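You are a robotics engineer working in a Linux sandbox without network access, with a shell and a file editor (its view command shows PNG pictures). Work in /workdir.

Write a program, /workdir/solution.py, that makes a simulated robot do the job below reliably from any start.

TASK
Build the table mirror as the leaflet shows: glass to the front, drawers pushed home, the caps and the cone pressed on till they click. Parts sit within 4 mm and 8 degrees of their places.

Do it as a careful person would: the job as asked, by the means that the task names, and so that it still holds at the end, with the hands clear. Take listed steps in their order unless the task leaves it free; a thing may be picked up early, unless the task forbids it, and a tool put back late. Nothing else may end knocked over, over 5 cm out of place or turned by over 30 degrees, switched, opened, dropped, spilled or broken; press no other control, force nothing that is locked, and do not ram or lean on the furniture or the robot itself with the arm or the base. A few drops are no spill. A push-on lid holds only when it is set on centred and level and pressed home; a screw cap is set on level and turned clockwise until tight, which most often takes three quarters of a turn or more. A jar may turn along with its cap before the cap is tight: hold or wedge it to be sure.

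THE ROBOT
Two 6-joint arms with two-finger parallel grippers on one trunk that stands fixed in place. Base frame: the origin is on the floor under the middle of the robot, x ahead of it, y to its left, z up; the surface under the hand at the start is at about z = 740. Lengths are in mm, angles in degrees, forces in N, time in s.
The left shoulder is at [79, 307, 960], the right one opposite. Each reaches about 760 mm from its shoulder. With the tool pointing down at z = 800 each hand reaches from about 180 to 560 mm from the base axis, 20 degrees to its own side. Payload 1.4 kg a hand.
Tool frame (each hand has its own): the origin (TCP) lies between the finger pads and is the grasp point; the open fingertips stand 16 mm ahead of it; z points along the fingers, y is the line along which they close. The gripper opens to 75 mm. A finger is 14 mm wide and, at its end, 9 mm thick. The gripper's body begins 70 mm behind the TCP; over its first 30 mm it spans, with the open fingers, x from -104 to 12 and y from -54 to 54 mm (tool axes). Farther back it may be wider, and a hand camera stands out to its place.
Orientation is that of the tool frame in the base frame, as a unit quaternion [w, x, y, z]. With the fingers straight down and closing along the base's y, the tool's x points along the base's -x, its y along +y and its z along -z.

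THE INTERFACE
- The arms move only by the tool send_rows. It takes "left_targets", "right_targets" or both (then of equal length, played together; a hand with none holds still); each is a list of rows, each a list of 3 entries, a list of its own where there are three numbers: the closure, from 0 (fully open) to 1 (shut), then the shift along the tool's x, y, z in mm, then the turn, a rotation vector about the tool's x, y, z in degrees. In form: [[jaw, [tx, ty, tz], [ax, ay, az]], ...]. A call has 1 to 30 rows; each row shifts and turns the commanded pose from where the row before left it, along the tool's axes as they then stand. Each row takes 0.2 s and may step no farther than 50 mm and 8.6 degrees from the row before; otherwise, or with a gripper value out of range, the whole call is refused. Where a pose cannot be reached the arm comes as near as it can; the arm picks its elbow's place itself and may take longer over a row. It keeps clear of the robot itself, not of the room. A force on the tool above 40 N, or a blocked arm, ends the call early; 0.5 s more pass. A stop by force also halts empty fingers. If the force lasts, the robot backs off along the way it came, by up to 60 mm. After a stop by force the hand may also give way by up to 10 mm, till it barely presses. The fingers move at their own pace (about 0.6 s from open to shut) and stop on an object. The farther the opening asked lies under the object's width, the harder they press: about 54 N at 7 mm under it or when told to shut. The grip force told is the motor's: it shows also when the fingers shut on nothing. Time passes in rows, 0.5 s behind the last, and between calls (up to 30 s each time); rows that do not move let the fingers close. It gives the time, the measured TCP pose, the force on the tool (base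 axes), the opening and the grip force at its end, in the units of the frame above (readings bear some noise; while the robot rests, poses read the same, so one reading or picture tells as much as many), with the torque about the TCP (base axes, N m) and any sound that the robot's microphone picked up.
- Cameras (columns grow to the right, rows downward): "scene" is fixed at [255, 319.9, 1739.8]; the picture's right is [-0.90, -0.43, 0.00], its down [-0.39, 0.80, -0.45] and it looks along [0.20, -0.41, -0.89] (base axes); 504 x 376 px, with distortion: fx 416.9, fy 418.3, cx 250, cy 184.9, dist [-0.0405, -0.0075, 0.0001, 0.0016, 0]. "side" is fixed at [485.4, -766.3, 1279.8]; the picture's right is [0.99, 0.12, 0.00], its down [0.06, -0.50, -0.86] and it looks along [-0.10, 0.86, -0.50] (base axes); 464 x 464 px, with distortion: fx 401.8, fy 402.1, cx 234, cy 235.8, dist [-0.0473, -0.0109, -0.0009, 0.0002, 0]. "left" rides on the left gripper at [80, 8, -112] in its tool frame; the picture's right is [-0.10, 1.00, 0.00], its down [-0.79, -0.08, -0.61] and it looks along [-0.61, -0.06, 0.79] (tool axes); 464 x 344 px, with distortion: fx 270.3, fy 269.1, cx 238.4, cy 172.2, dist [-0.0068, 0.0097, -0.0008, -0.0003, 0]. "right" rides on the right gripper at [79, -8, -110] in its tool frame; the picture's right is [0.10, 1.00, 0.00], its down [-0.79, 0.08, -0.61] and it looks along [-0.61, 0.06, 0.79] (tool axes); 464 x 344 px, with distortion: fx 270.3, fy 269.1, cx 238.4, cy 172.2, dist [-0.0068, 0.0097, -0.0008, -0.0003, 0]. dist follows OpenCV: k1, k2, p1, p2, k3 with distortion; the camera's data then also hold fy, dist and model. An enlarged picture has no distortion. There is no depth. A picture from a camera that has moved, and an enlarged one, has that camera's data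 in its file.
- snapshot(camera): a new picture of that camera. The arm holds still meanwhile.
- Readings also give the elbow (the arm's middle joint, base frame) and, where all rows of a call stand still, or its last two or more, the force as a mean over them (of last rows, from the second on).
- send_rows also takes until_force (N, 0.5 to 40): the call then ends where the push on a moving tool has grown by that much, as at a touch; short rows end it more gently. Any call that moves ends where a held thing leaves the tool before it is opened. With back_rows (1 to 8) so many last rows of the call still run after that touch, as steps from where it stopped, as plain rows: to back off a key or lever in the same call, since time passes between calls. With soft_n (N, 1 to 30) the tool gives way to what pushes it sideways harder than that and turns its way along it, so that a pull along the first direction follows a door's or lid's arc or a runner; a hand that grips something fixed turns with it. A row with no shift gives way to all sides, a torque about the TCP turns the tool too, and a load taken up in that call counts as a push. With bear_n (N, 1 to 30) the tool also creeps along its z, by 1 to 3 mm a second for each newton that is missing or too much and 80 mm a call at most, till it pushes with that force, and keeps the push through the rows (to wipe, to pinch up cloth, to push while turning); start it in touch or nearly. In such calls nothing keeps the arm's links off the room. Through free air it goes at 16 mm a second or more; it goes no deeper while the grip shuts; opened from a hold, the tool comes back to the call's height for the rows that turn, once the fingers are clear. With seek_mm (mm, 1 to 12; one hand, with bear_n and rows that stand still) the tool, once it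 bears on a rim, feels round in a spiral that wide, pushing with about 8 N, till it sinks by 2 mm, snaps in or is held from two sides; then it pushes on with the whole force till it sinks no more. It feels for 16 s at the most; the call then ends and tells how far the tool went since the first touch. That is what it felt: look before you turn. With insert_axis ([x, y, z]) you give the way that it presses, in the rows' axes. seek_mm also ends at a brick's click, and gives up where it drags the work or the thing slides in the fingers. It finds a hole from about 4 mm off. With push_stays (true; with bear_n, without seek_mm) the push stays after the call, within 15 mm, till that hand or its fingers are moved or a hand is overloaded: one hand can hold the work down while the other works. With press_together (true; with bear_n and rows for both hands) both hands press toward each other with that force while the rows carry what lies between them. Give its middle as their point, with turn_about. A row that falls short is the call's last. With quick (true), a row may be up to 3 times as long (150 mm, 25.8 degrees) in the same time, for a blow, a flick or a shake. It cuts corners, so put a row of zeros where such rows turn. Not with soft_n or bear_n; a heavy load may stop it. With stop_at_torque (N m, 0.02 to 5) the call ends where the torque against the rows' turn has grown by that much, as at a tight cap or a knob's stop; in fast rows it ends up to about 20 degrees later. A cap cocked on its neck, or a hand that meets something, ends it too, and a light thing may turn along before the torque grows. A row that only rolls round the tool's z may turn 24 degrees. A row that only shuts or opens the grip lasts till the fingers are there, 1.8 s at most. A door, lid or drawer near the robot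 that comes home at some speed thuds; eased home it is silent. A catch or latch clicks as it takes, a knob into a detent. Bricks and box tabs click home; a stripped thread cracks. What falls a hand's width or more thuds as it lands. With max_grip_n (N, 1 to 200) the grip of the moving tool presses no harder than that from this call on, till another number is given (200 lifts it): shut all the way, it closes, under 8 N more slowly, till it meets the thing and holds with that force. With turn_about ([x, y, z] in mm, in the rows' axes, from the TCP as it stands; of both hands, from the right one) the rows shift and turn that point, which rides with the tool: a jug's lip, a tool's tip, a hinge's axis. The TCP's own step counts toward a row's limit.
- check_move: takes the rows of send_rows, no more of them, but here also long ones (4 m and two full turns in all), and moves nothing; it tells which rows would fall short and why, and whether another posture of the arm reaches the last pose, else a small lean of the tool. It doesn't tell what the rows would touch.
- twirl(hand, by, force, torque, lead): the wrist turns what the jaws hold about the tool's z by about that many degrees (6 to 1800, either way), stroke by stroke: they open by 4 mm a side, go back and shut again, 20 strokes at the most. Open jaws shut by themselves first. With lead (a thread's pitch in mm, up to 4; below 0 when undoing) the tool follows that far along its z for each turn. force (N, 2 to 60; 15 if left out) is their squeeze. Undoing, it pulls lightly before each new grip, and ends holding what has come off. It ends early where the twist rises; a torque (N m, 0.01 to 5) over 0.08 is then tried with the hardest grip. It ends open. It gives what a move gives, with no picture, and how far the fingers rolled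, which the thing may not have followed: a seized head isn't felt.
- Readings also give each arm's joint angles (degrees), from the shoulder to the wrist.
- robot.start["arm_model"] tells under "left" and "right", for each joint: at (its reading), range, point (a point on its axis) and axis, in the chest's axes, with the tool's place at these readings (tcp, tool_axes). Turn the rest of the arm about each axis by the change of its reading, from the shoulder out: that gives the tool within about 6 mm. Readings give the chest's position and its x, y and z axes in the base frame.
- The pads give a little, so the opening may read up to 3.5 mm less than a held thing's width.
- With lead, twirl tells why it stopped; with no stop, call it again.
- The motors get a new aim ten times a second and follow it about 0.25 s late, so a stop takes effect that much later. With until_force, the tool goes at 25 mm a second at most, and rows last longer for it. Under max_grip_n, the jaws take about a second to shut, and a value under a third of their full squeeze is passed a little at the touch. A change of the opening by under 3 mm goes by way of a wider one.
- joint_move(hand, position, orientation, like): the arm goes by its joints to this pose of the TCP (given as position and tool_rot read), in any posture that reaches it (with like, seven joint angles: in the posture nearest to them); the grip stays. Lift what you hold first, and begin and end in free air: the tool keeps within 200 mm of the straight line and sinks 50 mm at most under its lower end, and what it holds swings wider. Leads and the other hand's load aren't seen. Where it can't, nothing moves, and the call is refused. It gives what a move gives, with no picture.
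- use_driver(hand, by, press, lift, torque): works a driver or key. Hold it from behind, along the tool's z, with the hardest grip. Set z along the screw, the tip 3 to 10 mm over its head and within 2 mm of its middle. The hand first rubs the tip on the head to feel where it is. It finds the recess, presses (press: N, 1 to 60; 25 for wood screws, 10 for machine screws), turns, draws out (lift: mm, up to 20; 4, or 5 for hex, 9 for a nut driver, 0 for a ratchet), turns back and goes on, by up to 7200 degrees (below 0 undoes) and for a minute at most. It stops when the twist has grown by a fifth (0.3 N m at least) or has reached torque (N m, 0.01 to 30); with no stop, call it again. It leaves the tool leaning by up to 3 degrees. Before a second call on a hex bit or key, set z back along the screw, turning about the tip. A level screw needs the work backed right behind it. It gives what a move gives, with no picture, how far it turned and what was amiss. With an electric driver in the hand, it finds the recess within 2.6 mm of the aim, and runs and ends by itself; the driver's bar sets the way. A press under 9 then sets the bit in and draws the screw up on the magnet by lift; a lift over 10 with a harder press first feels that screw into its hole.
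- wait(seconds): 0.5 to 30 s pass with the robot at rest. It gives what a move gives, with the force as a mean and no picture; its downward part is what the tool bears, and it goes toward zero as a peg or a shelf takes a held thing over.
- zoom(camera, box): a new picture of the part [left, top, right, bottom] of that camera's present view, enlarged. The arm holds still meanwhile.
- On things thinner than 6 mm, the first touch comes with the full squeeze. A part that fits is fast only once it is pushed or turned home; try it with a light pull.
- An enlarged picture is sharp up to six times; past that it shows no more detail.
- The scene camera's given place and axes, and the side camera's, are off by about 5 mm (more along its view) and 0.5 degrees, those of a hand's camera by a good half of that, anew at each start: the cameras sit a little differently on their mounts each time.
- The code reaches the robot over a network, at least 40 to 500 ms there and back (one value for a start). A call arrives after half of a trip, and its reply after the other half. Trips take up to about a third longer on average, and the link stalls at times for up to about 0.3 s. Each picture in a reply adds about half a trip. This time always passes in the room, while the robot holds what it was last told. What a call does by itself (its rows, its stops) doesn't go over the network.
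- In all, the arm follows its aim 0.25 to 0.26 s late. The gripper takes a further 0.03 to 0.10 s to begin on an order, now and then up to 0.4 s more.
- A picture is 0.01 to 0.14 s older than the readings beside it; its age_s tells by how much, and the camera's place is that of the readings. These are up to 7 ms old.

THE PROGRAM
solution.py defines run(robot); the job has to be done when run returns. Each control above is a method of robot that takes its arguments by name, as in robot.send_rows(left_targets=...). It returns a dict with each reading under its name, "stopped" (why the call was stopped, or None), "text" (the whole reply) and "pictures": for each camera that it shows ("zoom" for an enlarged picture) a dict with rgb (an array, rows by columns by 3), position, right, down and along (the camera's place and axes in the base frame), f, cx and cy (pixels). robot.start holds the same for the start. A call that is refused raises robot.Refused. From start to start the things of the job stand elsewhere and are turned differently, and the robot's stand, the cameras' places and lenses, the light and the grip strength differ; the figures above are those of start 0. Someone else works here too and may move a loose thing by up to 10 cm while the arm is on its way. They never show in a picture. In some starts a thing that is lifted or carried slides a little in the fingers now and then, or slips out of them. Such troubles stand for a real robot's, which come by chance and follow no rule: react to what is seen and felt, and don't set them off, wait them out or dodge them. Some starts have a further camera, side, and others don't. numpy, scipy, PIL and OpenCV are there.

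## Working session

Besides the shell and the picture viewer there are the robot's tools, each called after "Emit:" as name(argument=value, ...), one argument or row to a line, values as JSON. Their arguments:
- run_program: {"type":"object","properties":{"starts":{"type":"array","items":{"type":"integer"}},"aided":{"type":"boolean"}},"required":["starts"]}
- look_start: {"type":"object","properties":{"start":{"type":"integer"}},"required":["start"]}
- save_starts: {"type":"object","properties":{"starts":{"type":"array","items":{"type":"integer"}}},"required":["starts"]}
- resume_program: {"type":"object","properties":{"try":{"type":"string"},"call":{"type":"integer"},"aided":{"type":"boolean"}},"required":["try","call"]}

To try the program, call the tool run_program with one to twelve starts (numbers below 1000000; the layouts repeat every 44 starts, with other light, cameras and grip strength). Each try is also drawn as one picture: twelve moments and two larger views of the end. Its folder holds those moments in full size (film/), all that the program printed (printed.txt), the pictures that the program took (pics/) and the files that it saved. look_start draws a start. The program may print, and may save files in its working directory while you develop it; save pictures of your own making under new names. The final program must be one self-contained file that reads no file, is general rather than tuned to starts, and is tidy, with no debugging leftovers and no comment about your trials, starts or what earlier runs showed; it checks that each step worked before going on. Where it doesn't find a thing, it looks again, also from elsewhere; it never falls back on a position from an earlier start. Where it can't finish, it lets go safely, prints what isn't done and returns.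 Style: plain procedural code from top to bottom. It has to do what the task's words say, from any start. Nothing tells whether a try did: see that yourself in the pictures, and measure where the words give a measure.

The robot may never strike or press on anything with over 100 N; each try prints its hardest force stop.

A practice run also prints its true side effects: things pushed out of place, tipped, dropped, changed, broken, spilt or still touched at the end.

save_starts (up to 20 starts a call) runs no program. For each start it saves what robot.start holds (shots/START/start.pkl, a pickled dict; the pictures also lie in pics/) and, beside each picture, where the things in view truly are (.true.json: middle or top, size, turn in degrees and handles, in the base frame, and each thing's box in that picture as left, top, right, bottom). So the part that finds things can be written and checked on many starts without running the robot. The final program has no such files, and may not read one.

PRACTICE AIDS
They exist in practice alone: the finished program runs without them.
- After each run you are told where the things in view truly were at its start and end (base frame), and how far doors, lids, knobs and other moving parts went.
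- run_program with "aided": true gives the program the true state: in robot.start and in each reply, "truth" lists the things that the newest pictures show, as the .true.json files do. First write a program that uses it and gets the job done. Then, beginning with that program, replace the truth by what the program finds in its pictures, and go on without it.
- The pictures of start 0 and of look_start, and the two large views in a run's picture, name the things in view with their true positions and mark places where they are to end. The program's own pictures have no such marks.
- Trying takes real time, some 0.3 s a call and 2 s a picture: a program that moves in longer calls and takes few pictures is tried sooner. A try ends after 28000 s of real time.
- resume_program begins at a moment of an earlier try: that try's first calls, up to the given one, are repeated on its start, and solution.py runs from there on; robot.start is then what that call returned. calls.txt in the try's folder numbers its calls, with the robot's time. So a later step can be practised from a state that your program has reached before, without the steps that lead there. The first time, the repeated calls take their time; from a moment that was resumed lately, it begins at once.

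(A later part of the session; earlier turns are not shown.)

```bash
cd /workdir; sed -n 1,330p src/job.py
```

```text
from plan import *

MOST_TROUBLES = 10

# ---------------------------------------------------------------- getting to know the table

def loose():
    """The things that should lie on the table, the big ones first."""
    names = ['chest', *DRAWERS, 'stand', 'mirror', 'post 1', 'post 2', 'dish', 'cone', 'cap 1', 'cap 2']
    return [name for name in names if name not in SEATED and name != HELD.get('name')]


def survey():
    """Park the arms and find the things with the fixed cameras."""
    for hand in SIDE:
        park(hand)
    names = loose()
    for camera in [camera for camera in ('scene', 'side') if camera in JOB['robot'].start['pictures']]:
        view = overview(camera) if names else None
        if view is not None:
            take_stock(view, names)
            note_elbow_room()
        names = [name for name in names if name not in PLACE]
    if 'board' not in PLACE:
        raise Trouble('the felt board is not found')


def calibrate(hand):
    """Learn where the hand and its camera truly are from looks at the board."""
    s, cov, good = SIDE[hand], None, 0
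    park(OTHER[hand])
    for x, y, heading, gap in ((190, -20, 15, 75), (70, -40, 55, 52), (170, -60, -20, 75), (120, 0, 35, 75), (220, -70, 0, 75)):
        T = viewpoint(hand, apply(PLACE['board'], (-s * x, y, 20)), (310, 340, 280), [-s * heading], (6, 16, 26))
        if T is None:
            continue
        ARM[hand]['gap'] = gap
        travel(hand, T)
        if good < 2:
            cov = tune_mount(hand, cov)
        good += look(hand) == 'found'
        if good == 3:
            ARM[hand]['tuned'] = True
            return
    raise Trouble(f'the {hand} camera cannot make out the board')


def require(*names):
    """Search with the hands' cameras for those of the things that the fixed cameras do not show."""
    for hand, s in SIDE.items():
        for x, y, heading in ((0, -60, 30), (0, 110, 50), (200, 110, 0), (200, -70, 0), (330, 0, -45), (-130, 0, 70)):
            missing = [name for name in names if name not in PLACE and name != HELD.get('name')]
            if not missing:
                return
            T = viewpoint(hand, apply(PLACE['board'], (-s * x, y, 0)), (300, 360), -s * (heading + np.array([0, 25, -25])))
            if T is not None and HELD.get('hand', hand) == hand:
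                go_to_look(hand, T)
                if look(hand) == 'found':
                    take_stock(JOB['views'][0], missing)
                    note_elbow_room()
    missing = [name for name in names if name not in PLACE and name != HELD.get('name')]
    if missing:
        PHANTOMS.clear()
        raise Trouble('not found: ' + ', '.join(missing))


def views_round(spot, headings, count):
    """Hands and poses for looking at a spot from different sides; the hand that is out already comes first."""
    hands, views = sorted(SIDE, key=lambda hand: -np.abs(read_joints(hand) - PARKED).max()), []
    for heading in headings:
        poses = ((hand, viewpoint(hand, spot, (260, 310, 380), heading + np.array([0, 12, -12]), (12, 24, 0, 36))) for hand in hands)
        views += [view for view in poses if view[1] is not None][:1]
        if len(views) == count:
            break
    return views


def go_to_look(hand, T):
    park(OTHER[hand])
    ARM[hand]['gap'] = 75
    travel(hand, T)


def examine(name):
    """Look closely, from two sides, at how a part lies."""
    spot, views = middle_of(*thing(name)), []
    for hand, T in views_round(spot, (30, -30, 70, -70, 0, 110, -110), 4):
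        if len(views) < 2 and not out_of_sight(hand, T, spot, [name]):
            go_to_look(hand, T)
            if look(hand, near=spot + (shape_of(name)['radius'] + 12) * box((-0.8, 0.8), (-0.8, 0.8), (-0.5, 0.5))) == 'found':
                views.append(JOB['views'][-1])
    UNSURE.discard(name)
    if views:
        seek(views, name, [spot], True)
    if name not in PLACE:
        PHANTOMS.append(spot)
        raise Trouble(f'the {name} is not where it seemed to be')


# ---------------------------------------------------------------- taking and putting down

def take(name, plan, lift=None):
    hand, way = plan['hand'], plan['way']

    def stops():
        part = PLACE[name] @ plan['turn']
        return stops_of(part, way, lift_of(name, part) if lift is None else lift)

    park(OTHER[hand])
    ARM[hand]['gap'] = opening(name, way)
    for _ in range(4):
        travel(hand, stops()[2])
        verdict = look(hand, name, apply(stops()[0], box((-25, 25), (-35, 35), (-15, 15))), True)
        if verdict != 'found' and JOB.get('missed') != name:
            JOB['missed'] = name
            raise Trouble(f'the {name} is not seen where it was')
        if np.less(gap_between(tool_pose(hand), stops()[2]), (9, 5)).all():
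            break
    JOB['missed'] = None
    if reach_cost(hand, stops()) > plan['cost'] + 5:
        raise Trouble(f'the {name} lies too far out for this grip')
    ARM[hand]['way out'] = stops()[2]
    if slide(hand, stops()[2] @ pose((0, 0, 3)), stops()[0] @ pose((0, 0, -7)), step=8, until_force=18):
        raise Trouble(f'the hand met something on its way to the {name}')
    look(hand, name)
    held, lifted, _ = stops()
    move_to(hand, held, 5)
    play(hand, [[1.0, [0, 0, 0], [0, 0, 0]]], max_grip_n=40)
    if not max(way['width'] - 5.5, 1.0) < read_gap(hand) < way['width'] + 2.5:
        PHANTOMS.extend([middle_of(*thing(name))] * (verdict != 'found'))
        forget(name)
        raise Trouble(f'the fingers did not close on the {name}')
    off = inv(tool_pose(hand)) @ held
    off = pose(off[:3, 3] * (1, 0, 1), rotvec(off) * (0, 1, 0))
    HELD.update(hand=hand, name=name, T=off @ inv(way['G']), way=way)
    forget(name)
    ARM[hand]['way out'] = lifted
    slide(hand, lifted, step=7)


def see_place(onto, near=()):
    """Look at the held part and its place; the chest is watched by the free hand too, whose view is the wider."""
    hand = HELD['hand']
    if onto and look(OTHER[hand], 'chest', anew=True) != 'found':
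        raise Trouble(f"the place for the {HELD['name']} is not where it was")
    look(hand, 'chest' if onto else 'board', near)
    if onto and len(near):
        look_across(OTHER[hand], near)


def approach(goal, shift, onto=()):
    """Bring the held part before its goal, along -shift; goal gives the part's pose from what is known at the time."""
    hand, name = HELD['hand'], HELD['name']

    def tool():
        return shifted(goal(), shift + 6 * unit(shift)) @ inv(HELD['T'])

    park(OTHER[hand])
    travel(hand, stand_off(hand, tool()))
    if onto:
        watch(tool())
    see_place(onto)
    if (np.isinf(reach_cost(hand, stops_of(goal(), HELD['way'], shift)))
            or place_room(hand, name, HELD['way'], goal(), shift, list(onto)) < 0):
        raise Trouble(f'the {name} cannot be put there as it lies in the fingers')
    travel(hand, tool())


def line_up(goal, shift, spots, onto=(), rough=False):
    """Hold the part clear of its goal by the shift, and correct by sight till these spots of it are true."""
    hand, out = HELD['hand'], unit(shift)
    for tries in range(4):
        see_place(onto, np.vstack([apply(goal(), spots), apply(held_pose(), spots)]))
        T = shifted(goal(), shift) @ inv(HELD['T'])
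        ARM[hand]['way out'] = shifted(T, 3 * out)
        off = np.linalg.norm(np.cross(apply(held_pose(), spots) - apply(goal(), spots), out), axis=1).max()
        if tries == 3 or (off < 1.3 and tries) or (off < 3 and rough):
            return
        slide(hand, shifted(T, 3 * out), shifted(T, -2 * out), step=3)


def insert(part, shift, beyond, limit, radius):
    """Ease the held part to this pose, and so far beyond, circling at the mouth so that it does not catch there.

    A part that bears on a rim from above skids away from the shoulder, so the circle draws toward that.
    Ends where the arm stays behind by more than the limit; gives the way that the part has still to go.
    """
    hand, T, out = HELD['hand'], part @ inv(HELD['T']), unit(shift)
    depth = np.linalg.norm(shift) - CLEAR
    u, inward = unit(np.cross(out, (1, 2, 3))), out[2] * toward_shoulder(hand, T)
    stops = [shifted(T, out * (depth + 2 - 6.5 * s) + inward * max(0.4, 3 * s - 1.2)
                     + radius * min(1, 6 * s, 6 - 6 * s) * (u * np.cos(19 * s) + np.cross(out, u) * np.sin(19 * s)))
             for s in np.linspace(0, 1, 22)]
    for left in np.linspace(max(depth - 7, -beyond), -beyond, 1 + int(np.ceil(max(depth - 9, 0) / 16))):
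        lag = -push(hand, *stops, shifted(T, left * out)) @ out
        stops = []
        if lag > limit:
            break
    return left + lag


def hook_in(part):
    """Set the held dish into its ring: one edge first, along to the wall, then level. Gives the way still to go."""
    hand, T = HELD['hand'], part @ inv(HELD['T'])

    def tipped(toward, angle, shift, height):
        edge = part[:3, 3] + 22 * toward
        return motion(np.r_[shift * toward + height * UP, angle * np.cross(UP, toward)], edge) @ T

    ahead = unit(np.cross(T[:3, 1], UP))
    toward = max(ahead, -ahead, key=lambda way: margin_of(joints_for(hand, tipped(way, 9, -4, 2))))
    path = ((9, -4, 8), (9, -4, 1), (9, 3.5, 1), (3, 3, 0.5), (0, 1.5, -1.5))
    return -1.5 - push(hand, *(tipped(toward, *stop) for stop in path), step=5)[2]


def let_go():
    """Take the push off the part, open the fingers and stand back."""
    hand, way = HELD['hand'], HELD['way']
    if ARM[hand].get('aim') is not None:
        slide(hand, tool_pose(hand), step=2)
    HELD.clear()
    ARM[hand]['way out'] = tool_pose(hand) @ way['back']
    set_gap(hand, way['width'] + 10)
    slide(hand, ARM[hand]['way out'], step=9)


def put_down(goal):
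    hand, name, lift = HELD['hand'], HELD['name'], lift_of(HELD['name'], goal)
    approach(lambda: goal, lift)
    low = shifted(goal, max(2 - over_ground(hand_at(hand, goal @ inv(HELD['T']), read_gap(hand))[:2]), 0) * UP)
    line_up(lambda: low, lift, shape_of(name)['corners'], rough=name != 'mirror')
    push(hand, shifted(low, 0.8 * lift) @ inv(HELD['T']), shifted(low, -1.5 * UP) @ inv(HELD['T']))
    let_go()
    PLACE[name] = goal
    settle_on(name, goal, leeway(name, 2, 2) + spread(0, 0, 1, 0.5, 0.5, 0))
    if tilt_of(goal) > 3:
        examine(name)
    elif look(hand, name, apply(goal, shape_of(name)['corners']), True) != 'found':
        raise Trouble(f'the {name} does not stand where it was put')


def put_by(name, avoid=None):
    """Put a part, which may be in the hand already, at a free place and facing the robot as far as may be."""
    if HELD and HELD['name'] != name:
        put_by(HELD['name'], avoid)
    goals, costs = spare_poses(name, avoid)
    plan = None if lies_flat(name) else plan_carry(name, goals, costs + askew(goals) * (kind_of(name) not in ROUND), 20 * UP)
    plan = plan or (plan_rescue(name) if name != 'chest' else None)
    if plan is None:
        raise Trouble(f'the {name} cannot be put by')
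    if not HELD:
        take(name, plan)
    put_down(plan['goal'])


def fetch(name, goals, costs, shift, onto=()):
    """Take a part so that it can be brought to one of the goals, putting it by on the way if need be."""
    if HELD and HELD['name'] != name:
        put_by(HELD['name'], lane_of(PLACE['chest']) if onto else None)
    for detours in range(5):
        plan = plan_carry(name, goals, costs, shift, onto)
        awkward = plan is None or (plan['cost'] > np.min(costs) + 7 and not detours)
        detour = plan_detour(name, goals, costs, shift, onto) if awkward else None
        if detour and (plan is None or detour['cost'] + 2 < plan['cost']):
            plan = detour
        if plan is None and (lies_flat(name) or not detours and (HELD or kind_of(name) not in STAND_SEATS)):
            put_by(name)
            continue
        if plan is None:
            break
        if not HELD:
            take(name, plan)
        if plan is not detour:
            return plan['goal']
        put_down(plan['goal'])
    JOB['cramped'] = bool(onto)
    raise Trouble(f'the {name} cannot be brought to its place')


# ---------------------------------------------------------------- checking the parts on the chest

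SURE = 0.45     # the score from which one view of a part is enough
# how a part may lie off its seat (spreads along and about the chest's axes)
PLAY = {'drawer': (0.7, 4, 0.25, 0.3, 0.3, 0.7), 'cone': (2, 2, 2, 3, 3, 0.01), 'dish': (2, 2, 1.5, 4, 4, 0.01),
        'post': (1, 1, 3, 1.5, 1.5, 1), 'mirror': (4, 0.8, 1.5, 2, 1, 0.7), 'cap': (2, 2, 2.5, 3, 3, 0.01)}
# how far off its seat it may be seen
GOOD_ENOUGH = {'drawer': (4, 2, 4), 'cone': (4, 4, 5), 'dish': (3.5, 3.5, 3), 'post': (4, 4, 4), 'mirror': (2.5, 5, 5), 'cap': (4.5, 4.5, 6)}


def seat_near(name, at):
    """The seat for a part that is nearest to this pose on the chest."""
    seats = [seat @ turn for seat in seats_of(name) for turn in twins(name)]
    return min(seats, key=lambda seat: sum(gap_between(seat, at)))


def settled(name, at):
    """The seat of a part that was measured at this pose; the mirror and the drawers keep what they have of their play."""
    seat = seat_near(name, at)
    free = {'mirror': (1, 0, 0), 'drawer': (0, at[1, 3] < seat[1, 3], 0)}.get(kind_of(name), 0)
    return shifted(seat, (at - seat)[:3, 3] * free)


def sits_well(name, at):
    seat = seat_near(name, at)
    off = middle_of(shape_of(name), at) - middle_of(shape_of(name), seat)
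    turn = tilt_of(at) if kind_of(name) in ROUND else gap_between(seat, at)[1]
    return np.linalg.norm(off / GOOD_ENOUGH[kind_of(name)]) < 1 and turn < 6


def inspect(names, hand=None):
    """See that the parts sit as they should, from where the hand is or else from other sides.

    Those that do count as done; the others stay where they are seen, or are lost.
    """
    best, absent = dict.fromkeys(names, (0, None)), set()
    headings = yaw_of(PLACE['chest']) + np.array([90, 55, 125, 20, 160, -90, -55, -125, -10, -170])
    for hand, T in [(hand, None)] * bool(hand) + views_round(apply(PLACE['chest'], (0, 0, 80)), headings, 3):
        unsure = [name for name, (score, at) in best.items() if score < SURE or not sits_well(name, at)]
        if not unsure:
            break
        if T is not None:
            go_to_look(hand, T)
        near = np.vstack([apply(PLACE[name], shape_of(name)['corners']) for name in unsure])
        verdict = look(hand, 'chest', near, True)
        if verdict == 'gone' and T is not None:
            raise Trouble('the chest is not where it was')
        for name in unsure * (verdict == 'found'):
            at, score, plain = measure(name, SEATED[name], spread(*PLAY[kind_of(name)]))
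            if score > max(best[name][0], FOUND):
                best[name] = score, at
            elif plain:
```

```bash
cd /workdir; sed -n 330,620p src/job.py
```

```text
            elif plain:
                absent.add(name)
    for name, (score, at) in best.items():
        if at is None and name in absent:
            unseat(name)
        elif at is None or sits_well(name, at):
            set_on_chest(name, SEATED[name] if at is None else settled(name, at))
            DONE.add(name)
        else:
            set_on_chest(name, at)
            DONE.discard(name)
    amiss = [name for name in names if name not in DONE]
    if amiss:
        raise Trouble('not well seated: ' + ', '.join(amiss))


# ---------------------------------------------------------------- the leaflet's steps

def in_lane(chest, names):
    """Those of the loose parts that lie in the room which the work needs round the chest."""
    lane = lane_of(chest)[:, None, :2]
    return [name for name in names if name in PLACE and name not in SEATED
            and np.linalg.norm(lane - apply(PLACE[name], shape_of(name)['probes'])[:, :2], axis=2).min() < 9]


def set_chest():
    """Stand the chest where the work on it is easy, with the dish out of the way; elsewhere, if it was cramped."""
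    cramped = JOB.pop('cramped', False)
    for name in in_lane(PLACE['chest'], DRAWERS)[:cramped * (JOB['troubles'] % 2)]:
        return put_by(name, lane_of(PLACE['chest']))
    poses = board_poses(12, range(-60, 61, 10))
    costs = chest_costs(poses) + 12 * cramped * alike(poses, PLACE['chest'], 0.3, 40)
    present = chest_costs(PLACE['chest'][None])[0] if tilt_of(PLACE['chest']) < 2 and not cramped else np.inf
    stays = present <= costs.min() + (20 if SEATED else 4)
    best = PLACE['chest'] if stays else poses[costs.argmin()]
    for name in in_lane(best, ['dish']):
        put_by(name, lane_of(best))
    if not stays:
        near = alike(poses, best, 0.2, 25) & (costs < costs.min() + 3)
        put_down(fetch('chest', poses[near], costs[near], 20 * UP))


def went_in(name, part, shift, attempt):
    """Try to put the held part in its seat; a cap or the cone is pressed on till it clicks."""
    hand, kind, radius = HELD['hand'], kind_of(name), min(1.6 + 0.5 * attempt, 3)
    JOB['heard'] = ''
    if kind == 'drawer':
        room = min(distance_between(finger, thing('chest')) for finger in hand_at(hand, part @ inv(HELD['T']), 58)[:2])
        return insert(part, shift, np.clip(1.2 * room - 3, -6, 8), 2.8 + 0.4 * attempt, 1.6) < 9
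    if kind == 'dish':
        return hook_in(part) < 1.3 + attempt
    left = insert(part, shift, 1.5, 4, radius)
    if kind in ('post', 'mirror'):
        return left < 7
    for press in (3.5, 5.5, 7.5, 9.5):
        if left < DEPTH[kind] - 2 and 'snap' not in JOB['heard']:
            push(hand, shifted(part, -press * UP) @ inv(HELD['T']))
    return 'snap' in JOB['heard'] or (left < 2.5 and attempt > 0)


def slide_mirror(hand, x):
    """Slide the held mirror, which is so far off the middle, along its tabs."""
    if abs(x) > 1:
        slide(hand, shifted(tool_pose(hand), 1.5 * UP - x * PLACE['chest'][:3, 0]), step=1.5)


def bring(name, seat):
    """Fetch a part, put it in its seat and let go of it; gives the hand that did so."""
    kind = kind_of(name)
    spots = {'drawer': box((-29, 29), (DRAWER_LENGTH,), (0, 31)), 'post': square((0, 0), 7, (0, 22)),
             'mirror': box((-80, 80), (0,), (-TAB_HALF,))}.get(kind, circle(shape_of(name)['half'][0], 0, n=8))
    onto = ['chest'] + [n for n in SEATED if kind in ('mirror', 'cap') and kind_of(n) in ('post', 'mirror') and n != name]
    unseat(name)
    entry, shift = entry_of(name, seat)
    goals = PLACE['chest'] @ entry @ twins(name)
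    goal = fetch(name, goals, np.zeros(len(goals)), PLACE['chest'][:3, :3] @ shift, onto)
    entry = entry @ twins(name)[np.abs(goals - goal).sum(axis=(1, 2)).argmin()]
    hand = HELD['hand']
    across = (1, 0, 0) if kind == 'drawer' else unit((inv(PLACE['chest']) @ goal @ inv(HELD['T']))[:3, 1] * (1, 1, 0))
    other = unit(np.cross(shift, across))
    approach(lambda: PLACE['chest'] @ entry, PLACE['chest'][:3, :3] @ shift, onto)
    for attempt, (a, b) in enumerate([(0, 0), (0, 0), (0, 2), (0, -2), (1.5, 0), (-1.5, 0), (0, 4), (0, -4)]):
        aside = pose(a * np.array(across) + b * other * (0.6 if kind == 'drawer' else 1))
        line_up(lambda: PLACE['chest'] @ aside @ entry, PLACE['chest'][:3, :3] @ shift, spots, onto)
        if went_in(name, PLACE['chest'] @ aside @ entry, PLACE['chest'][:3, :3] @ shift, attempt):
            if name == 'mirror':
                see_place(onto, apply(held_pose(), spots))
                slide_mirror(hand, (inv(PLACE['chest']) @ held_pose())[0, 3])
            at = inv(PLACE['chest']) @ held_pose()
            set_on_chest(name, shifted(seat, (0, (at - seat)[1, 3], 0)) if kind == 'drawer' else entry)
            let_go()
            if kind in ('cone', 'cap') and JOB['heard'].rfind('snap') <= JOB['heard'].rfind('pop'):
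                raise Trouble(f'the {name} has not clicked on')
            return hand
        slide(hand, ARM[hand]['way out'], step=4)
    put_by(name)
    raise Trouble(f'the {name} does not go into its seat')


def plan_push(name):
    """The best hand, and its pose in the drawer's frame, for pushing on the drawer's knob with shut fingers."""
    home, options = PLACE['chest'] @ seats_of(name)[0], [(np.inf, None, None)]
    for aside, pitch, lean in [(0, 54, 0), *box((-90, -65, 65, 90), (0, 18, 34), (0, 15, 30))]:
        G = pose((0, 0, 17), (lean, 0, 0)) @ tool_down((0, 0, 0), 90 + aside, pitch) @ pose((0, 0, -11))
        G = shifted(G, (0, -13 - apply(G, box((-7, 7), (-10, 10), (7, 15)))[:, 1].max(), 0))
        stops = [home @ shifted(G, (0, 3, 0))] + [PLACE[name] @ shifted(G, (0, -14, z)) for z in (0, 25)]
        for hand in SIDE:
            cost = reach_cost(hand, stops) + np.abs(joints_for(hand, stops[1]) - read_joints(hand)).max() / 50 + abs(lean - 15) / 40
            if cost < min(options, key=lambda option: option[0])[0] and room_round(hand_at(hand, stops[0], 0), [name]) > 1.5:
                room = min(min(room_round(hand_at(hand, T, 0)[2:]), trunk_room(hand, T), arm_room(hand, T),
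                               over_ground(hand_at(hand, T, 0)[2:]) - 6,
                               room_round(hand_at(hand, T, 0)[:2], ['chest', *SEATED])) for T in stops)
                options.append((cost + room_cost(room), hand, G))
    cost, hand, G = min(options, key=lambda option: option[0])
    if np.isinf(cost):
        JOB['cramped'] = True
        raise Trouble(f'the {name} cannot be reached to push it home')
    return hand, G


def see_drawer(hand, name):
    """Measure a drawer that stands out of its bay."""
    if look(hand, 'chest', apply(PLACE[name], box((-36, 36), (-15, 25), (0, 40))), True) != 'found':
        raise Trouble('the chest is not where it was')
    at, score, _ = measure(name, SEATED[name], spread(0.8, 5, 1.5, 3, 0.4, 0.8))
    if score < FOUND:
        unseat(name)
        raise Trouble(f'the {name} is not seen in its bay')
    set_on_chest(name, at)


def push_home(name):
    """Push a drawer by its knob to its stop; the light chest may give way a little."""
    home = seats_of(name)[0]
    hand, G = plan_push(name)
    park(OTHER[hand])
    ARM[hand]['gap'] = 0
    travel(hand, PLACE[name] @ shifted(G, (0, -20, 22)))
    if look(hand, 'chest', anew=True) in ('gone', 'unclear'):
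        raise Trouble('the chest is not where it was')
    ARM[hand]['way out'] = PLACE[name] @ shifted(G, (0, -20, 22))
    slide(hand, PLACE[name] @ shifted(G, (0, -14, 0)), step=6)
    move_to(hand, PLACE[name] @ shifted(G, (0, -7, 0)), 4)
    out = max((home - SEATED[name])[1, 3], 0)
    for y in np.linspace(-out, 3 + min(JOB['troubles'], 3), int(out / 20) + 2)[1:]:
        if push(hand, PLACE['chest'] @ home @ shifted(G, (0, y, 0))) @ PLACE['chest'][:3, 1] > 7:
            break
    set_on_chest(name, home)
    slide(hand, PLACE[name] @ shifted(G, (0, -14, 0)), PLACE[name] @ shifted(G, (0, -20, 22)), step=6)


def in_bay(name):
    """Whether a drawer lies deep enough in its bay to be pushed home."""
    at = inv(PLACE['chest'] @ seats_of(name)[0]) @ PLACE[name]
    return abs(at[0, 3]) < 5 and -62 < at[1, 3] < 4 and abs(at[2, 3]) < 11 and np.linalg.norm(rotvec(at)) < 14


def fit_drawer(name):
    if name not in SEATED:
        see_drawer(bring(name, seats_of(name)[0]), name)
    push_home(name)
    inspect([name])


def centre_mirror():
    """Slide the mirror along its tabs to the middle."""
    seat, x = seats_of('mirror')[0], SEATED['mirror'][0, 3]
    unseat('mirror')
    plan = plan_carry('mirror', (PLACE['chest'] @ seat)[None], 0, UP, ['chest', *SEATED])
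    if plan is None:
        raise Trouble('the mirror cannot be reached')
    take('mirror', dict(plan, turn=np.eye(4)), 0.5 * UP)
    slide_mirror(plan['hand'], x)
    set_on_chest('mirror', seat)
    let_go()


def fit_mirror():
    seat = seats_of('mirror')[0]
    off = (inv(PLACE['chest']) @ PLACE['mirror'] - seat)[:3] if 'mirror' in PLACE else np.inf
    if (np.abs(off) < [(0.2, 0.2, 0.2, 13), (0.2, 0.2, 0.2, 4), (0.2, 0.2, 0.2, 4)]).all():
        set_on_chest('mirror', inv(PLACE['chest']) @ PLACE['mirror'])
        centre_mirror()
    else:
        bring('mirror', seat)
    inspect(['mirror'])


def waiting(kind):
    return [name for name in PARTS if kind_of(name) == kind and name not in DONE]


def vacant(kind):
    """The seats for this kind of part in which none is done."""
    taken = [SEATED[name][0, 3] for name in DONE if kind_of(name) == kind]
    return [seat for seat in SEATS[kind] if all(abs(x - seat[0, 3]) > 30 for x in taken)]


def bother(name, seat):
    """How ill it suits to go on with this part and seat.

    What is begun comes first, then what is easy; but the farther socket comes before the nearer, whose post would bar the way.
    """
    if name == HELD.get('name') or (name in SEATED and gap_between(SEATED[name], seat)[0] < 60):
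        return -1000.0
    if kind_of(name) in ROUND:
        return np.linalg.norm((PLACE[name] - PLACE['chest'] @ seat)[:2, 3])
    entry, shift = entry_of(name, seat)
    errand = name, PLACE['chest'] @ entry @ twins(name), 0, PLACE['chest'][:3, :3] @ shift, ['chest']
    plan = plan_carry(*errand) or plan_detour(*errand)
    cost = plan['cost'] if plan else 1000
    return cost - (kind_of(name) == 'post') * np.linalg.norm(apply(PLACE['chest'], seat[:3, 3]) - PLACE.get('stand', seat)[:3, 3]) / 10


def next_step():
    """Do the first step of the leaflet that is still open; tells whether there was one."""
    kind = next((kind for kind in ('drawer', 'cone', 'dish', 'post', 'mirror', 'cap') if waiting(kind)), None)
    if HELD.get('name') == 'chest':
        put_by('chest')
    require('chest', *waiting(kind))
    for name in sorted(UNSURE & set(PLACE)):
        examine(name)
    for name in DRAWERS:
        if name in PLACE and name not in SEATED and in_bay(name):
            set_on_chest(name, inv(PLACE['chest']) @ PLACE[name])
    if all(name in DRAWERS or (name in DONE and kind_of(name) != 'post') for name in SEATED) and JOB.pop('chest unset', False):
        set_chest()
    elif kind == 'drawer':
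        fit_drawer(min(waiting(kind), key=lambda name: bother(name, seats_of(name)[0])))
    elif kind == 'mirror':
        fit_mirror()
    elif kind:
        name, seat = min(((name, seat) for name in waiting(kind) for seat in vacant(kind)), key=lambda pair: bother(*pair))
        inspect([name], bring(name, seat))
    else:
        inspect(PARTS[1:])
    return kind is not None


def recover():
    """Get the hands out of the way and take a new look at everything."""
    command('wait', seconds=1.0)
    if HELD and not still_held():
        HELD.clear()
    for hand in SIDE:
        way_out = ARM[hand].pop('way out', None)
        if way_out is not None:
            set_gap(hand, ARM[hand]['gap'])
            slide(hand, way_out, step=6)
        if np.abs(read_joints(hand) - PARKED).max() > 4 and tool_pose(hand)[2, 3] < 960:
            slide(hand, raised(hand, tool_pose(hand), np.clip(990 - tool_pose(hand)[2, 3], 0, 90)), step=10)
    survey()
    for hand in SIDE:
        if not ARM[hand].get('tuned'):
            calibrate(hand)
    JOB['chest unset'] = True


def wind_up():
    """Put down what is still held and take the hands away."""
    for action in (recover, lambda: HELD and put_by(HELD['name']), recover):
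        try:
            action()
        except Trouble as trouble:
            print('Trouble:', trouble)


def run(robot):
    cv2.setNumThreads(1)
    begin(robot)
    most_done = 0
    while JOB['troubles'] < MOST_TROUBLES:
        try:
            recover()
            while next_step():
                if len(DONE) > most_done:
                    most_done, JOB['troubles'] = len(DONE), 0
            for hand in SIDE:
                park(hand)
            print('The mirror is built.')
            return
        except Trouble as trouble:
            print('Trouble:', trouble)
            JOB['troubles'] += 1
    wind_up()
    print('Not done:', ', '.join(name for name in PARTS[1:] if name not in DONE) or 'the last check')
```

```bash
cd /workdir; cat src/debug.py tools/build.py tools/st.py tools/t_find.py tools/brief.sh tools/lg.sh tools/endtruth.py; ls runs | tail -30; df -h . | tail -1
```

```text
# ================================================================ development only
import pickle as _pk, time as _time, os as _os, traceback as _tb, zlib as _zl
np.set_printoptions(precision=1, suppress=True, linewidth=220)
_D = {'n': 0, 'log': None, 'rec': None, 'truth': {}, 'looks': 0, 't0': _time.time(), 'views': [], 'depth': 0}


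def _say(*a):
    if _D['log'] is None:
        _D['log'] = open('debug.txt', 'w')
    print(f"[{_D['n']}]", *a, file=_D['log'], flush=True)


def _truth_of(name):
    key = {'chest': 'chest', 'mirror': 'round', 'drawer': name.split()[0] + ' mini', 'post': 'mirror post', 'cap': 'post cap',
           'dish': 'dish', 'cone': 'cone', 'stand': 'stand', 'board': 'board'}[kind_of(name)]
    return [t for t in _D.get('last', []) if key in t['name']]


def _rel(name, T):
    """estimate and truth in the chest's frame"""
    if 'chest' not in PLACE and HELD.get('name') != 'chest':
        return ''
    C = PLACE.get('chest', T)
    mid = lambda n, X: apply(X, (0, 0, 37) if n == 'chest' else shape_of(n)['middle'])
    est = mid(name, T)
    if name == 'chest':
        tr = _truth_of(name)
        return f"est {est} y{yaw_of(T):.1f} t{tilt_of(T):.1f}" + (f" true {tr[0]['centre']} y{tr[0]['yaw']} t{tr[0]['tilt']}" if tr else '')
    out = f"inchest {apply(inv(C), T[:3, 3])} r{rotvec(inv(C) @ T)}"
    tc, tr = _truth_of('chest'), _truth_of(name)
    if tc and tr:
        off = np.array(tc[0]['centre']) - mid('chest', C)
        t = min(tr, key=lambda t: np.linalg.norm(t['centre'] - off - est))
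        out += f" err {(est + off - t['centre']) @ C[:3, :3]} ttilt {t.get('tilt')}"
    return out


_command = command
def command(control, **kw):
    if not _os.environ.get('REPLAY'):
        with open('states.pkl', 'ab') as f:
            _pk.dump((_D['n'], {k: v for k, v in JOB.items() if k not in ('robot', 'now', 'views', 'screens')}, ARM, HELD, SEATED, PLACE, DOUBT, DONE), f)
    _D['n'] += 1
    r = _command(control, **kw)
    if _D['rec'] is None:
        _D['rec'] = open('replies.pkl', 'wb') if not _os.environ.get('REPLAY') else False
        if _D['rec']:
            _pk.dump(JOB['robot'].start, _D['rec'])
    if _D['rec']:
        slim = dict(r, pictures={c: dict(p, rgb=cv2.imencode('.png', p['rgb'])[1]) for c, p in r.get('pictures', {}).items()})
        _pk.dump((control, kw, slim), _D['rec']); _D['rec'].flush()
    if r.get('truth'):
        _D['last'] = r['truth']
    if control in ('send_rows', 'wait'):
        h = 'left' if 'left_targets' in kw else 'right'
        rows = kw.get(h + '_targets', [])
        opts = {k: v for k, v in kw.items() if 'targets' not in k}
        extra = {k: v for k, v in r.items() if not k.startswith(('left', 'right', 'chest')) and k not in ('text', 'clock', 'pictures', 'truth') and v}
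        net = np.sum([row[1] for row in rows], axis=0) @ read_pose(h)[:3, :3].T if rows else 0
        _say(f"  {h[0]} {len(rows)} d{net} {opts or ''} p{np.array(r[h + '_position'])} F{np.array(r[h + '_force'])} gap {r[h + '_finger_gap']} {extra or ''}")
    return r


_take_view = take_view
def take_view(camera, box=None):
    v = _take_view(camera, box)
    _D['views'].append(v)
    return v


def _overlay(view, things, others, text=''):
    im = view['rgb'][..., ::-1].copy()
    if things:
        pts, _, _, owner = outline(view, things, others, 5)
        for p in project(view, pts)[0]:
            cv2.circle(im, (int(p[0] * 16), int(p[1] * 16)), 8, (0, 255, 255), -1, cv2.LINE_AA, 4)
    cv2.putText(im, text, (3, 14), 0, 0.45, (255, 255, 255), 1)
    return im


_match_room = match_room
def match_room(*a):
    _D['fit'] = _match_room(*a)
    return _D['fit']


_locate = locate
def locate(*a, **k):
    r = _locate(*a, **k)
    _D.setdefault('loc', []).append(f"{r['score']:.2f}({r['share']:.2f},{r['colour']:.2f},{r['amount']:.0f})")
    return r


_look = look
def look(hand, name='board', *a, **k):
    _D['views'], _D['loc'], _D['fit'] = [], [], None
    before, was, held = tool_pose(hand), dict(PLACE), HELD.get('T')
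    t = _time.time()
    verdict = _look(hand, name, *a, **k)
    T, fit = tool_pose(hand), _D['fit']
    _say(f"LOOK {hand[0]} {name} {verdict} fix {as_vector(T @ inv(before), T[:3, 3])[:3]}"
         + (f" m {fit['matched']:.0f}/{fit['amount'].sum():.0f}" if fit else ''), *_D['loc'])
    if name != 'board' and verdict == 'found':
        d = as_vector(PLACE[name] @ inv(was[name]), middle_of(*thing(name)))
        _say(f"   {name} moved{' MUCH' if abs(d).max() > 2 else ''} {d} {_rel(name, PLACE[name])}")
    if HELD.get('hand') == hand:
        d = as_vector(HELD['T'] @ inv(held), np.zeros(3))
        _say(f"   held {HELD['name']} slid{' MUCH' if abs(d).max() > 2.5 else ''} {d} {_rel(HELD['name'], T @ HELD['T'])}")
    ims = [_overlay(v, [thing(n) for n in PLACE] + load_of(hand, T), [p + (1.0,) for h in SIDE for p in gripper_at(tool_pose(h), read_gap(h))],
                    f"{_D['n']} {name}") for v in JOB['views']]
    _os.makedirs('dbg', exist_ok=True)
    cv2.imwrite(f"dbg/{_D['n']:04d}.jpg", np.hstack([im[:344] if len(im) >= 344 else np.pad(im, ((0, 344 - len(im)), (0, 0), (0, 0))) for im in ims]), [1, 90])
    return verdict


_look_across = look_across
def look_across(hand, near):
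    _D['views'], _D['loc'] = [], []
    before = held_pose()
    _look_across(hand, near)
    d = as_vector(held_pose() @ inv(before), near.mean(axis=0)).reshape(2, 3) @ PLACE['chest'][:3, :3]
    _say(f"ACROSS {hand[0]}", *_D['loc'], f"held {HELD['name']} by {d.ravel()} {_rel(HELD['name'], held_pose())}")
    h = HELD['hand']
    cv2.imwrite(f"dbg/{_D['n']:04d}.jpg", _overlay(_D['views'][0], [thing(n) for n in PLACE] + load_of(h, tool_pose(h)),
                [p + (1.0,) for h in SIDE for p in gripper_at(tool_pose(h), read_gap(h))], f"{_D['n']} across"), [1, 90])


_measure = measure
def measure(name, *a):
    _D['loc'] = []
    at, score, plain = _measure(name, *a)
    _say('MEASURE', name, plain, *_D['loc'], 'NONE' if score < FOUND else
         f"off {middle_of(shape_of(name), at) - middle_of(shape_of(name), seat_near(name, at))} " + _rel(name, PLACE['chest'] @ at))
    return at, score, plain


_push = push
def push(hand, *a, **k):
    lag = _push(hand, *a, **k)
    _say('   lag', lag @ PLACE['chest'][:3, :3] if 'chest' in PLACE else lag)
    return lag


_went_in = went_in
def went_in(name, *a):
    r = _went_in(name, *a)
    _say('WENT_IN' if r else 'STUCK', name, JOB['heard'].split())
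    return r


_take_stock = take_stock
def take_stock(view, names):
    _D['loc'] = []
    r = _take_stock(view, names)
    _say('STOCK missing', [n for n in names if n not in PLACE], '; '.join(f"{n} {_rel(n, PLACE[n])}" for n in PLACE if n == 'chest'))
    _os.makedirs('dbg', exist_ok=True)
    cv2.imwrite(f"dbg/{_D['n']:04d}s.jpg", _overlay(view, [thing(n) for n in PLACE], []), [1, 90])
    return r


_seek = seek
def seek(views, name, *a):
    _D['loc'] = []
    _seek(views, name, *a)
    _say('SEEK', name, len(views), *_D['loc'], f"at {middle_of(*thing(name))} up {PLACE[name][:3, 2]} t{tilt_of(PLACE[name]):.0f} true "
         + str([(t['centre'], t['tilt']) for t in _truth_of(name)]) if name in PLACE else 'NONE')
    if len(views) > 1 or 'told' in views[0] and views[0].get('shaded'):
        cv2.imwrite(f"dbg/{_D['n']:04d}e.jpg", np.hstack([_overlay(v, [thing(name)] if name in PLACE else [], [], name) for v in views]), [1, 90])


def _traced(name):
    inner = globals()[name]
    def outer(*a, **k):
        _say(name.upper(), *[x for x in a if isinstance(x, str)],
             *[f"{x['hand']} pitch {x['way']['pitch']} w {x['way']['width']} cost {x['cost']:.1f}"
               for x in a if isinstance(x, dict) and 'way' in x], f"t={_time.time() - _D['t0']:.0f}")
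        try:
            return inner(*a, **k)
        except Trouble as e:
            if not getattr(e, 'said', False):
                _say('TROUBLE', e); e.said = True
            raise
    globals()[name] = outer


for _n in ('survey', 'calibrate', 'take', 'approach', 'line_up', 'let_go', 'put_down', 'set_chest', 'push_home', 'bring', 'recover', 'inspect', 'centre_mirror', 'next_step', 'examine'):
    if _n in globals():
        _traced(_n)

def restore(robot, run_dir, n):
    """state of an earlier try after its call n"""
    with open(f'/workdir/runs/{run_dir}/states.pkl', 'rb') as f:
        while True:
            st = _pk.load(f)
            if st[0] == n:
                break
    for store, saved in zip((JOB, ARM, HELD, SEATED, PLACE, DOUBT, DONE), st[1:]):
        store.clear()
        store.update(saved)
    JOB.update(robot=robot, now=robot.start, heard='', troubles=0)
    _D['n'] = n
    cv2.setNumThreads(1)
    if 'left_position' not in robot.start:
        command('wait', seconds=0.5)


_run = run
def run(robot):
    try:
        if _os.path.exists('/workdir/hook.py'):
            exec(open('/workdir/hook.py').read(), globals())
        _run(robot)
    except Exception:
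        _say(_tb.format_exc())
        print('CRASH', _tb.format_exc().splitlines()[-1])
    _say(f"END t={_time.time() - _D['t0']:.0f} cpu={_time.process_time():.0f}")
"""build.py [debug] : join src/*.py into solution.py"""
import re,sys
ORDER=['geo','kin','shape','parts','see','find','cell','move','plan','job']
def text(debug=False):
    body=[]
    for n in ORDER:
        s=open(f'/workdir/src/{n}.py').read()
        s=re.sub(r'^(from \w[\w.]* import .*|import \w+.*)\n','',s,flags=re.M)
        body.append(s.strip('\n'))
    s=open('/workdir/src/head.txt').read()+'\n\n'+'\n\n\n'.join(body)+'\n'
    if debug: s+='\n\n'+open('/workdir/src/debug.py').read()
    return s
def load(debug=False):
    import types; m=types.ModuleType('sol'); open('/tmp/sol.py','w').write(text(debug)); exec(compile(text(debug),'/tmp/sol.py','exec'),m.__dict__); return m
if __name__=='__main__':
    open('/workdir/solution.py','w').write(text('debug' in sys.argv))
"""at(run, n): module with the state of a run after call n, whose robot replays the recorded replies"""
import sys,os,pickle; sys.path.insert(0,'/workdir/tools')
os.environ['REPLAY']='1'
import build, numpy as np, cv2
from mont import mont
_R={}
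def replies(run):
    if run not in _R:
        out=[]
        with open(f'/workdir/runs/{run}/replies.pkl','rb') as f:
            out.append((None,None,pickle.load(f)))
            try:
                while True: out.append(pickle.load(f))
            except EOFError: pass
        _R[run]=out
    return _R[run]
class Robot:
    class Refused(Exception): pass
    def __init__(s,run,n):
        s.R=replies(run); s.n=n
        s.start=next(r[2] for r in s.R[n::-1] if 'left_position' in r[2])
    def __getattr__(s,control):
        def f(**kw):
            s.n+=1; c,k,r=s.R[s.n]
            assert c==control,(s.n,c,control)
            return dict(r,pictures={c:dict(p,rgb=cv2.imdecode(p['rgb'],1)) for c,p in r.get('pictures',{}).items()})
        return f
os.makedirs('/tmp/w',exist_ok=True)
m=build.load(True)
m._say=lambda *a:print(*a)
def at(run,n):
    os.chdir('/tmp/w')
    m.restore(Robot(run,n),run,n)
    m._D['last']=next((r[2]['truth'] for r in replies(run)[n::-1] if r[2].get('truth')),[])
    return m
def draw(view,things,others=(),scale=2,col=(0,255,255),sp=6,r=10):
    im=cv2.resize(view['rgb'][...,::-1],None,fx=scale,fy=scale,interpolation=cv2.INTER_CUBIC).copy()
    if things:
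        for p in m.project(view,m.outline(view,things,others,spacing=sp)[0])[0]:
            q=(p+0.5)*scale-0.5
            cv2.circle(im,(int(q[0]*16),int(q[1]*16)),r,col,-1,cv2.LINE_AA,4)
    return im
def show(hand,scale=2,sp=7,r=14,out='/workdir/v/a.png',which=None,extra=()):
    T=m.tool_pose(hand)
    th=[m.thing(n) for n in m.PLACE]+m.load_of(hand,T)+list(extra); ot=[p+(1.0,) for p in m.gripper_at(T,m.read_gap(hand))]
    vs=m.JOB['views'] if which is None else [m.JOB['views'][which]]
    ims=[draw(v,th,ot,scale,sp=sp,r=r) for v in vs]
    h=min(len(i) for i in ims)
    cv2.imwrite(out,np.hstack([i[:h] for i in ims]))
import sys; sys.path.insert(0,'/workdir/tools')
from dv import *
from find import *
ims=[]
for s in map(int,sys.argv[1:]):
    L=pickle.load(open(f'runs/006_start{s}/log.pkl','rb')); W=full_truth(s); PLACE.clear(); t0=time.time()
    wide=make_view(L['wide']); B=find_board(wide); PLACE['board']=B
    v=joined([wide]+[make_view(t) for t in L['tiles']],apply(B,np.vstack([box((-370,370),(-200,280),(0,)),box((-300,300),(-150,150),(130,))])),1.2)
    set_cast(v,felt_points())
    fit=adjust([v],[[thing('board')]],[spread(10,10,.05,.02,.02,2)],[],v['cam'][:3,3],spread(5,5,9,.5,.5,.5))
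    v['cam']=inv(fit['moves'][0])@v['cam']; PLACE['board']=fit['moves'][1]@B
    out=f"{s} b{fit['share'][0]:.2f}"
    for name in ['chest',*DRAWERS,'stand','mirror','post 1','post 2','dish','cone','cap 1','cap 2']:
        sc,T,cov=seek(v,name)
        if T is None: out+=f' {name[:4]} NONE'; continue
        if sc>0.2: PLACE[name]=T
        C=W['board']@inv(PLACE['board'])
        e=min((np.linalg.norm((C@T)[:2,3]-W[n][:2,3]),abs(wrap(yaw_of(C@T)-yaw_of(W[n])))) for n in W if n.rstrip(' 12')==name.rstrip(' 12'))
        out+=f" |{name[:4]} {sc:.2f} {e[0]:.1f}"+(f" {e[1]:.0f}d" if kind_of(name) in('chest','drawer','stand') else '')+(f' t{tilt_of(T):.0f}' if tilt_of(T)>1.5 else '')
    print(out,round(time.time()-t0,1))
    ims.append(draw(v,[thing(n) for n in PLACE],scale=1))
mont(ims,'v/a.png',3,1)
#!/bin/sh
# brief.sh RUNDIR : main events
grep -E "TAKE|TROUBLE|STUCK|WENT_IN|MEASURE|END|Error|MUCH|PUSH_HOME" runs/$1/debug.txt | sed 's/  */ /g; s/\[ /[/g; s/ \]/]/g; s/ t=[0-9]*$//; s/ inchest \[[^]]*\]//; s/ True / /; s/(\([0-9.]*\),[0-9.]*,\([0-9]*\))/(\2)/; s/ est .*//; s/ drawer//' | grep -v "${2:-XXX}" | cut -c1-130
#!/bin/sh
# lg.sh RUNDIR FROMPATTERN N [GREP-V] : short log
sed -n "/$2/,\$p" runs/$1/debug.txt | sed 's/  */ /g; s/\[ /[/g; s/ \]/]/g' | grep -v "^\[[0-9]*\] [lr] [0-9]* d" | grep -v "chest moved \[" | sed 's/fix \[[^]]*\]//; s/slid \[[^]]*\]//; s/ t=[0-9]*$//' | grep -v "${4:-XXX}" | cut -c1-170 | head -${3:-50}
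import sys; sys.path.insert(0,'/workdir/tools')
import st, numpy as np
for run in sys.argv[1:]:
    R=st.replies(run)
    seen={}
    for c,k,r in R[::-1]:
        if r.get('truth') and any('chest' in t['name'] for t in r['truth']) and any('round' in t['name'] for t in r['truth']):
            tr=r['truth']; break
    ch=[t for t in tr if 'chest' in t['name']][0]
    print(run, ch['centre'], ch['yaw'])
    a=np.radians(ch['yaw']); Rm=np.array([[np.cos(a),-np.sin(a),0],[np.sin(a),np.cos(a),0],[0,0,1]])
    for t in tr:
        d=(np.array(t['centre'])-ch['centre'])@Rm
        if np.abs(d).max()<160: print('   ',t['name'][:30],d.round(1),t.get('yaw'),t.get('tilt'))
    st._R.clear()
020_start8
021_start0
021_start5
021_start8
022_start1
022_start10
022_start2
022_start3
022_start4
022_start6
022_start7
022_start9
023_start9
024_start9
025_start10
025_start11
025_start12
025_start2
025_start4
025_start6
025_start7
025_start9
026_start1
026_start13
026_start14
026_start15
026_start16
026_start17
026_start18
026_start3
/dev/vda        252G  4.6G   77G   6% /
```

```bash
cd /workdir; cat tools/t_plan.py tools/allplan.sh tools/ed.py tools/tab.py tools/replay.py
```

```text
"""dry run of the job on true layouts, with a perfect arm and perfect looks"""
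import sys; sys.path.insert(0,'/workdir/tools')
import build, time, numpy as np
from dv import full_truth
m=build.load()
Q={}; GAP={}; OUT=[]; N=[0]
def begin(s):
    for st in (m.JOB,m.ARM,m.HELD,m.SEATED,m.PLACE,m.DOUBT,m.DONE): st.clear()
    m.PLACE.update(full_truth(s)); m.note_elbow_room(); m.JOB.update(heard='',troubles=0)
    for n in m.PLACE: m.DOUBT[n]=m.spread(1,1,1,1,1,1)
    for h,y in (('left',8),('right',-8)):
        M=m.pose((80,y,-112),(0,-37.6,0))@m.pose(turn=(0,0,90))
        m.ARM[h]={'x':np.zeros(24),'mount':M,'gap':75,'tuned':True,'lens':{'K':np.array([[270,0,238],[0,270,172],[0,0,1.]]),'size':np.array([464,344])}}
        Q[h]=m.forward(h,m.PARKED); GAP[h]=75
m.begin=begin
m.read_pose=lambda h:Q[h]
m.read_gap=lambda h:GAP[h]
W=[0]
def command(control,**kw):
    N[0]+=1
    for h in m.SIDE:
        for jaw,t,r in kw.get(h+'_targets',[]):
            assert np.linalg.norm(t)<=50 and np.linalg.norm(r)<=8.6,(t,r)
            Q[h]=Q[h]@m.pose(t,r); GAP[h]=W[0] if jaw==1 else 75*(1-jaw)
            if m.margin_of(m.inverse(h,Q[h]))<-1: OUT.append('LIM')
    m.JOB['heard']+=' snap'
    return {'stopped':None,'text':''}
m.command=command
def look(*a,**k): N[0]+=2; return 'found'
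m.look=look; m.look_across=lambda *a:None
m.measure=lambda name,seat,play:(seat,0.8,True)
m.survey=lambda:[m.park(h) for h in m.SIDE]
_take=m.take
def take(name,plan,*a):
    W[0]=plan['way']['width']
    OUT.append(f"{name[:4]}:{plan['hand'][0].upper()}p{plan['way']['pitch']}"+(f"l{m.tilt_of(plan['turn']):.0f}" if name=='mirror' else '')+f"c{plan['cost']:.0f}")
    _take(name,plan,*a)
m.take=take
_pd=m.put_down
def put_down(goal):
    OUT.append('>'+(f'@({goal[0,3]:.0f},{goal[1,3]:.0f},{m.yaw_of(goal):.0f})' if m.HELD['name']=='chest' else ''))
    _pd(goal)
m.put_down=put_down
_pp=m.plan_push
def plan_push(name):
    h,G=_pp(name); OUT.append(f'/{h[0]}{G[:3,2].round(1).tolist()[:2]}'.replace(' ','').replace('0.','.')); return h,G
m.plan_push=plan_push
m.print=lambda *a:OUT.append('['+' '.join(map(str,a))+']')
if __name__=='__main__':
  for s in map(int,sys.argv[1:]):
    OUT.clear(); t=time.time(); N[0]=0
    m.run(s)
    print(s,' '.join(OUT),f'{time.time()-t:.0f}s n{N[0]}',flush=True)
export OMP_NUM_THREADS=1; cd /workdir; (python3 tools/t_plan.py 0 1 2 3 4 5 6 7 8 9 > /tmp/p1.txt 2>&1 &  python3 tools/t_plan.py 10 11 12 13 14 15 16 17 18 19 > /tmp/p2.txt 2>&1; wait); cat /tmp/p1.txt /tmp/p2.txt | sed 's/\( LIM\)\+/ LIM/g; s/\[The mirror is built.\]/OK/; s/ cannot be brought to its place/ NO/g'
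"""sub(file, old, new): exact single replacement in src/"""
def sub(f, old, new):
    p=f'/workdir/src/{f}.py'; s=open(p).read()
    assert s.count(old)==1, (f, s.count(old), old[:70])
    open(p,'w').write(s.replace(old,new))
def between(f, a, b, new):
    p=f'/workdir/src/{f}.py'; s=open(p).read()
    i=s.index(a); j=s.index(b,i+1) if b else len(s)
    open(p,'w').write(s[:i]+new+s[j:])
import sys,re,glob
for d in sorted(sum((glob.glob(f'/workdir/runs/{a}*') for a in sys.argv[1:]),[]),key=lambda d:(d.split('/')[-1][:3],int(d.split('start')[1]))):
    out=[]; 
    for l in open(d+'/debug.txt'):
        m=re.match(r'\[(\d+)\] TAKE (.*) (left|right) pitch (-?\d+)',l)
        if m: out.append(f"{m[2].replace(' drawer','').replace(' ','')[:6]}:{m[3][0]}{m[4]}")
        elif 'STUCK' in l: out[-1]+='x'
        elif 'WENT_IN' in l: out[-1]+='+'
        elif 'TROUBLE' in l and out: out[-1]+='!'+l.split(']')[0][1:]
        elif 'CENTRE_MIRROR' in l: out.append('centre')
        elif 'END' in l: out.append(l.strip())
    print(d.split('/')[-1][:3]+'/'+d.split('start')[1],' '.join(out))
"""replay.py RUN_DIR : run the present sources on the recorded replies (output in /tmp/replay); import and use replay(dir, stop=N) to halt at call N"""
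import sys,os,pickle,cv2; sys.path.insert(0,'/workdir/tools')
import build
class Halt(BaseException): pass
class Fake:
    class Refused(Exception): pass
    def __init__(s,d,stop): s.f=open(d+'/replies.pkl','rb'); s.start=pickle.load(s.f); s.n=0; s.stop=stop
    def __getattr__(s,name):
        def f(**kw):
            if s.n>=s.stop: raise Halt('stop')
            try: c,k,r=pickle.load(s.f)
            except EOFError: raise Halt('end of record')
            s.n+=1
            if c!=name or set(k)!=set(kw): raise Halt(f'diverged at {s.n}: {c} {list(k)} vs {name} {list(kw)}')
            for p in r['pictures'].values(): p['rgb']=cv2.imdecode(p['rgb'],1)
            return r
        return f
def replay(d,stop=10**9,old=False,patch=None):
    d=os.path.abspath(d); os.environ['REPLAY']='1'; os.makedirs('/tmp/replay',exist_ok=True)
    if old:
        import types; m=types.ModuleType('sol'); exec(compile(open(d+'/solution.py').read(),d+'/solution.py','exec'),m.__dict__)
    else: m=build.load(True)
    os.chdir('/tmp/replay'); r=Fake(d,stop)
    if patch: patch(m)
    try: m.run(r)
    except Halt as e: print(e)
    return m,r
if __name__=='__main__': replay(sys.argv[1])
```

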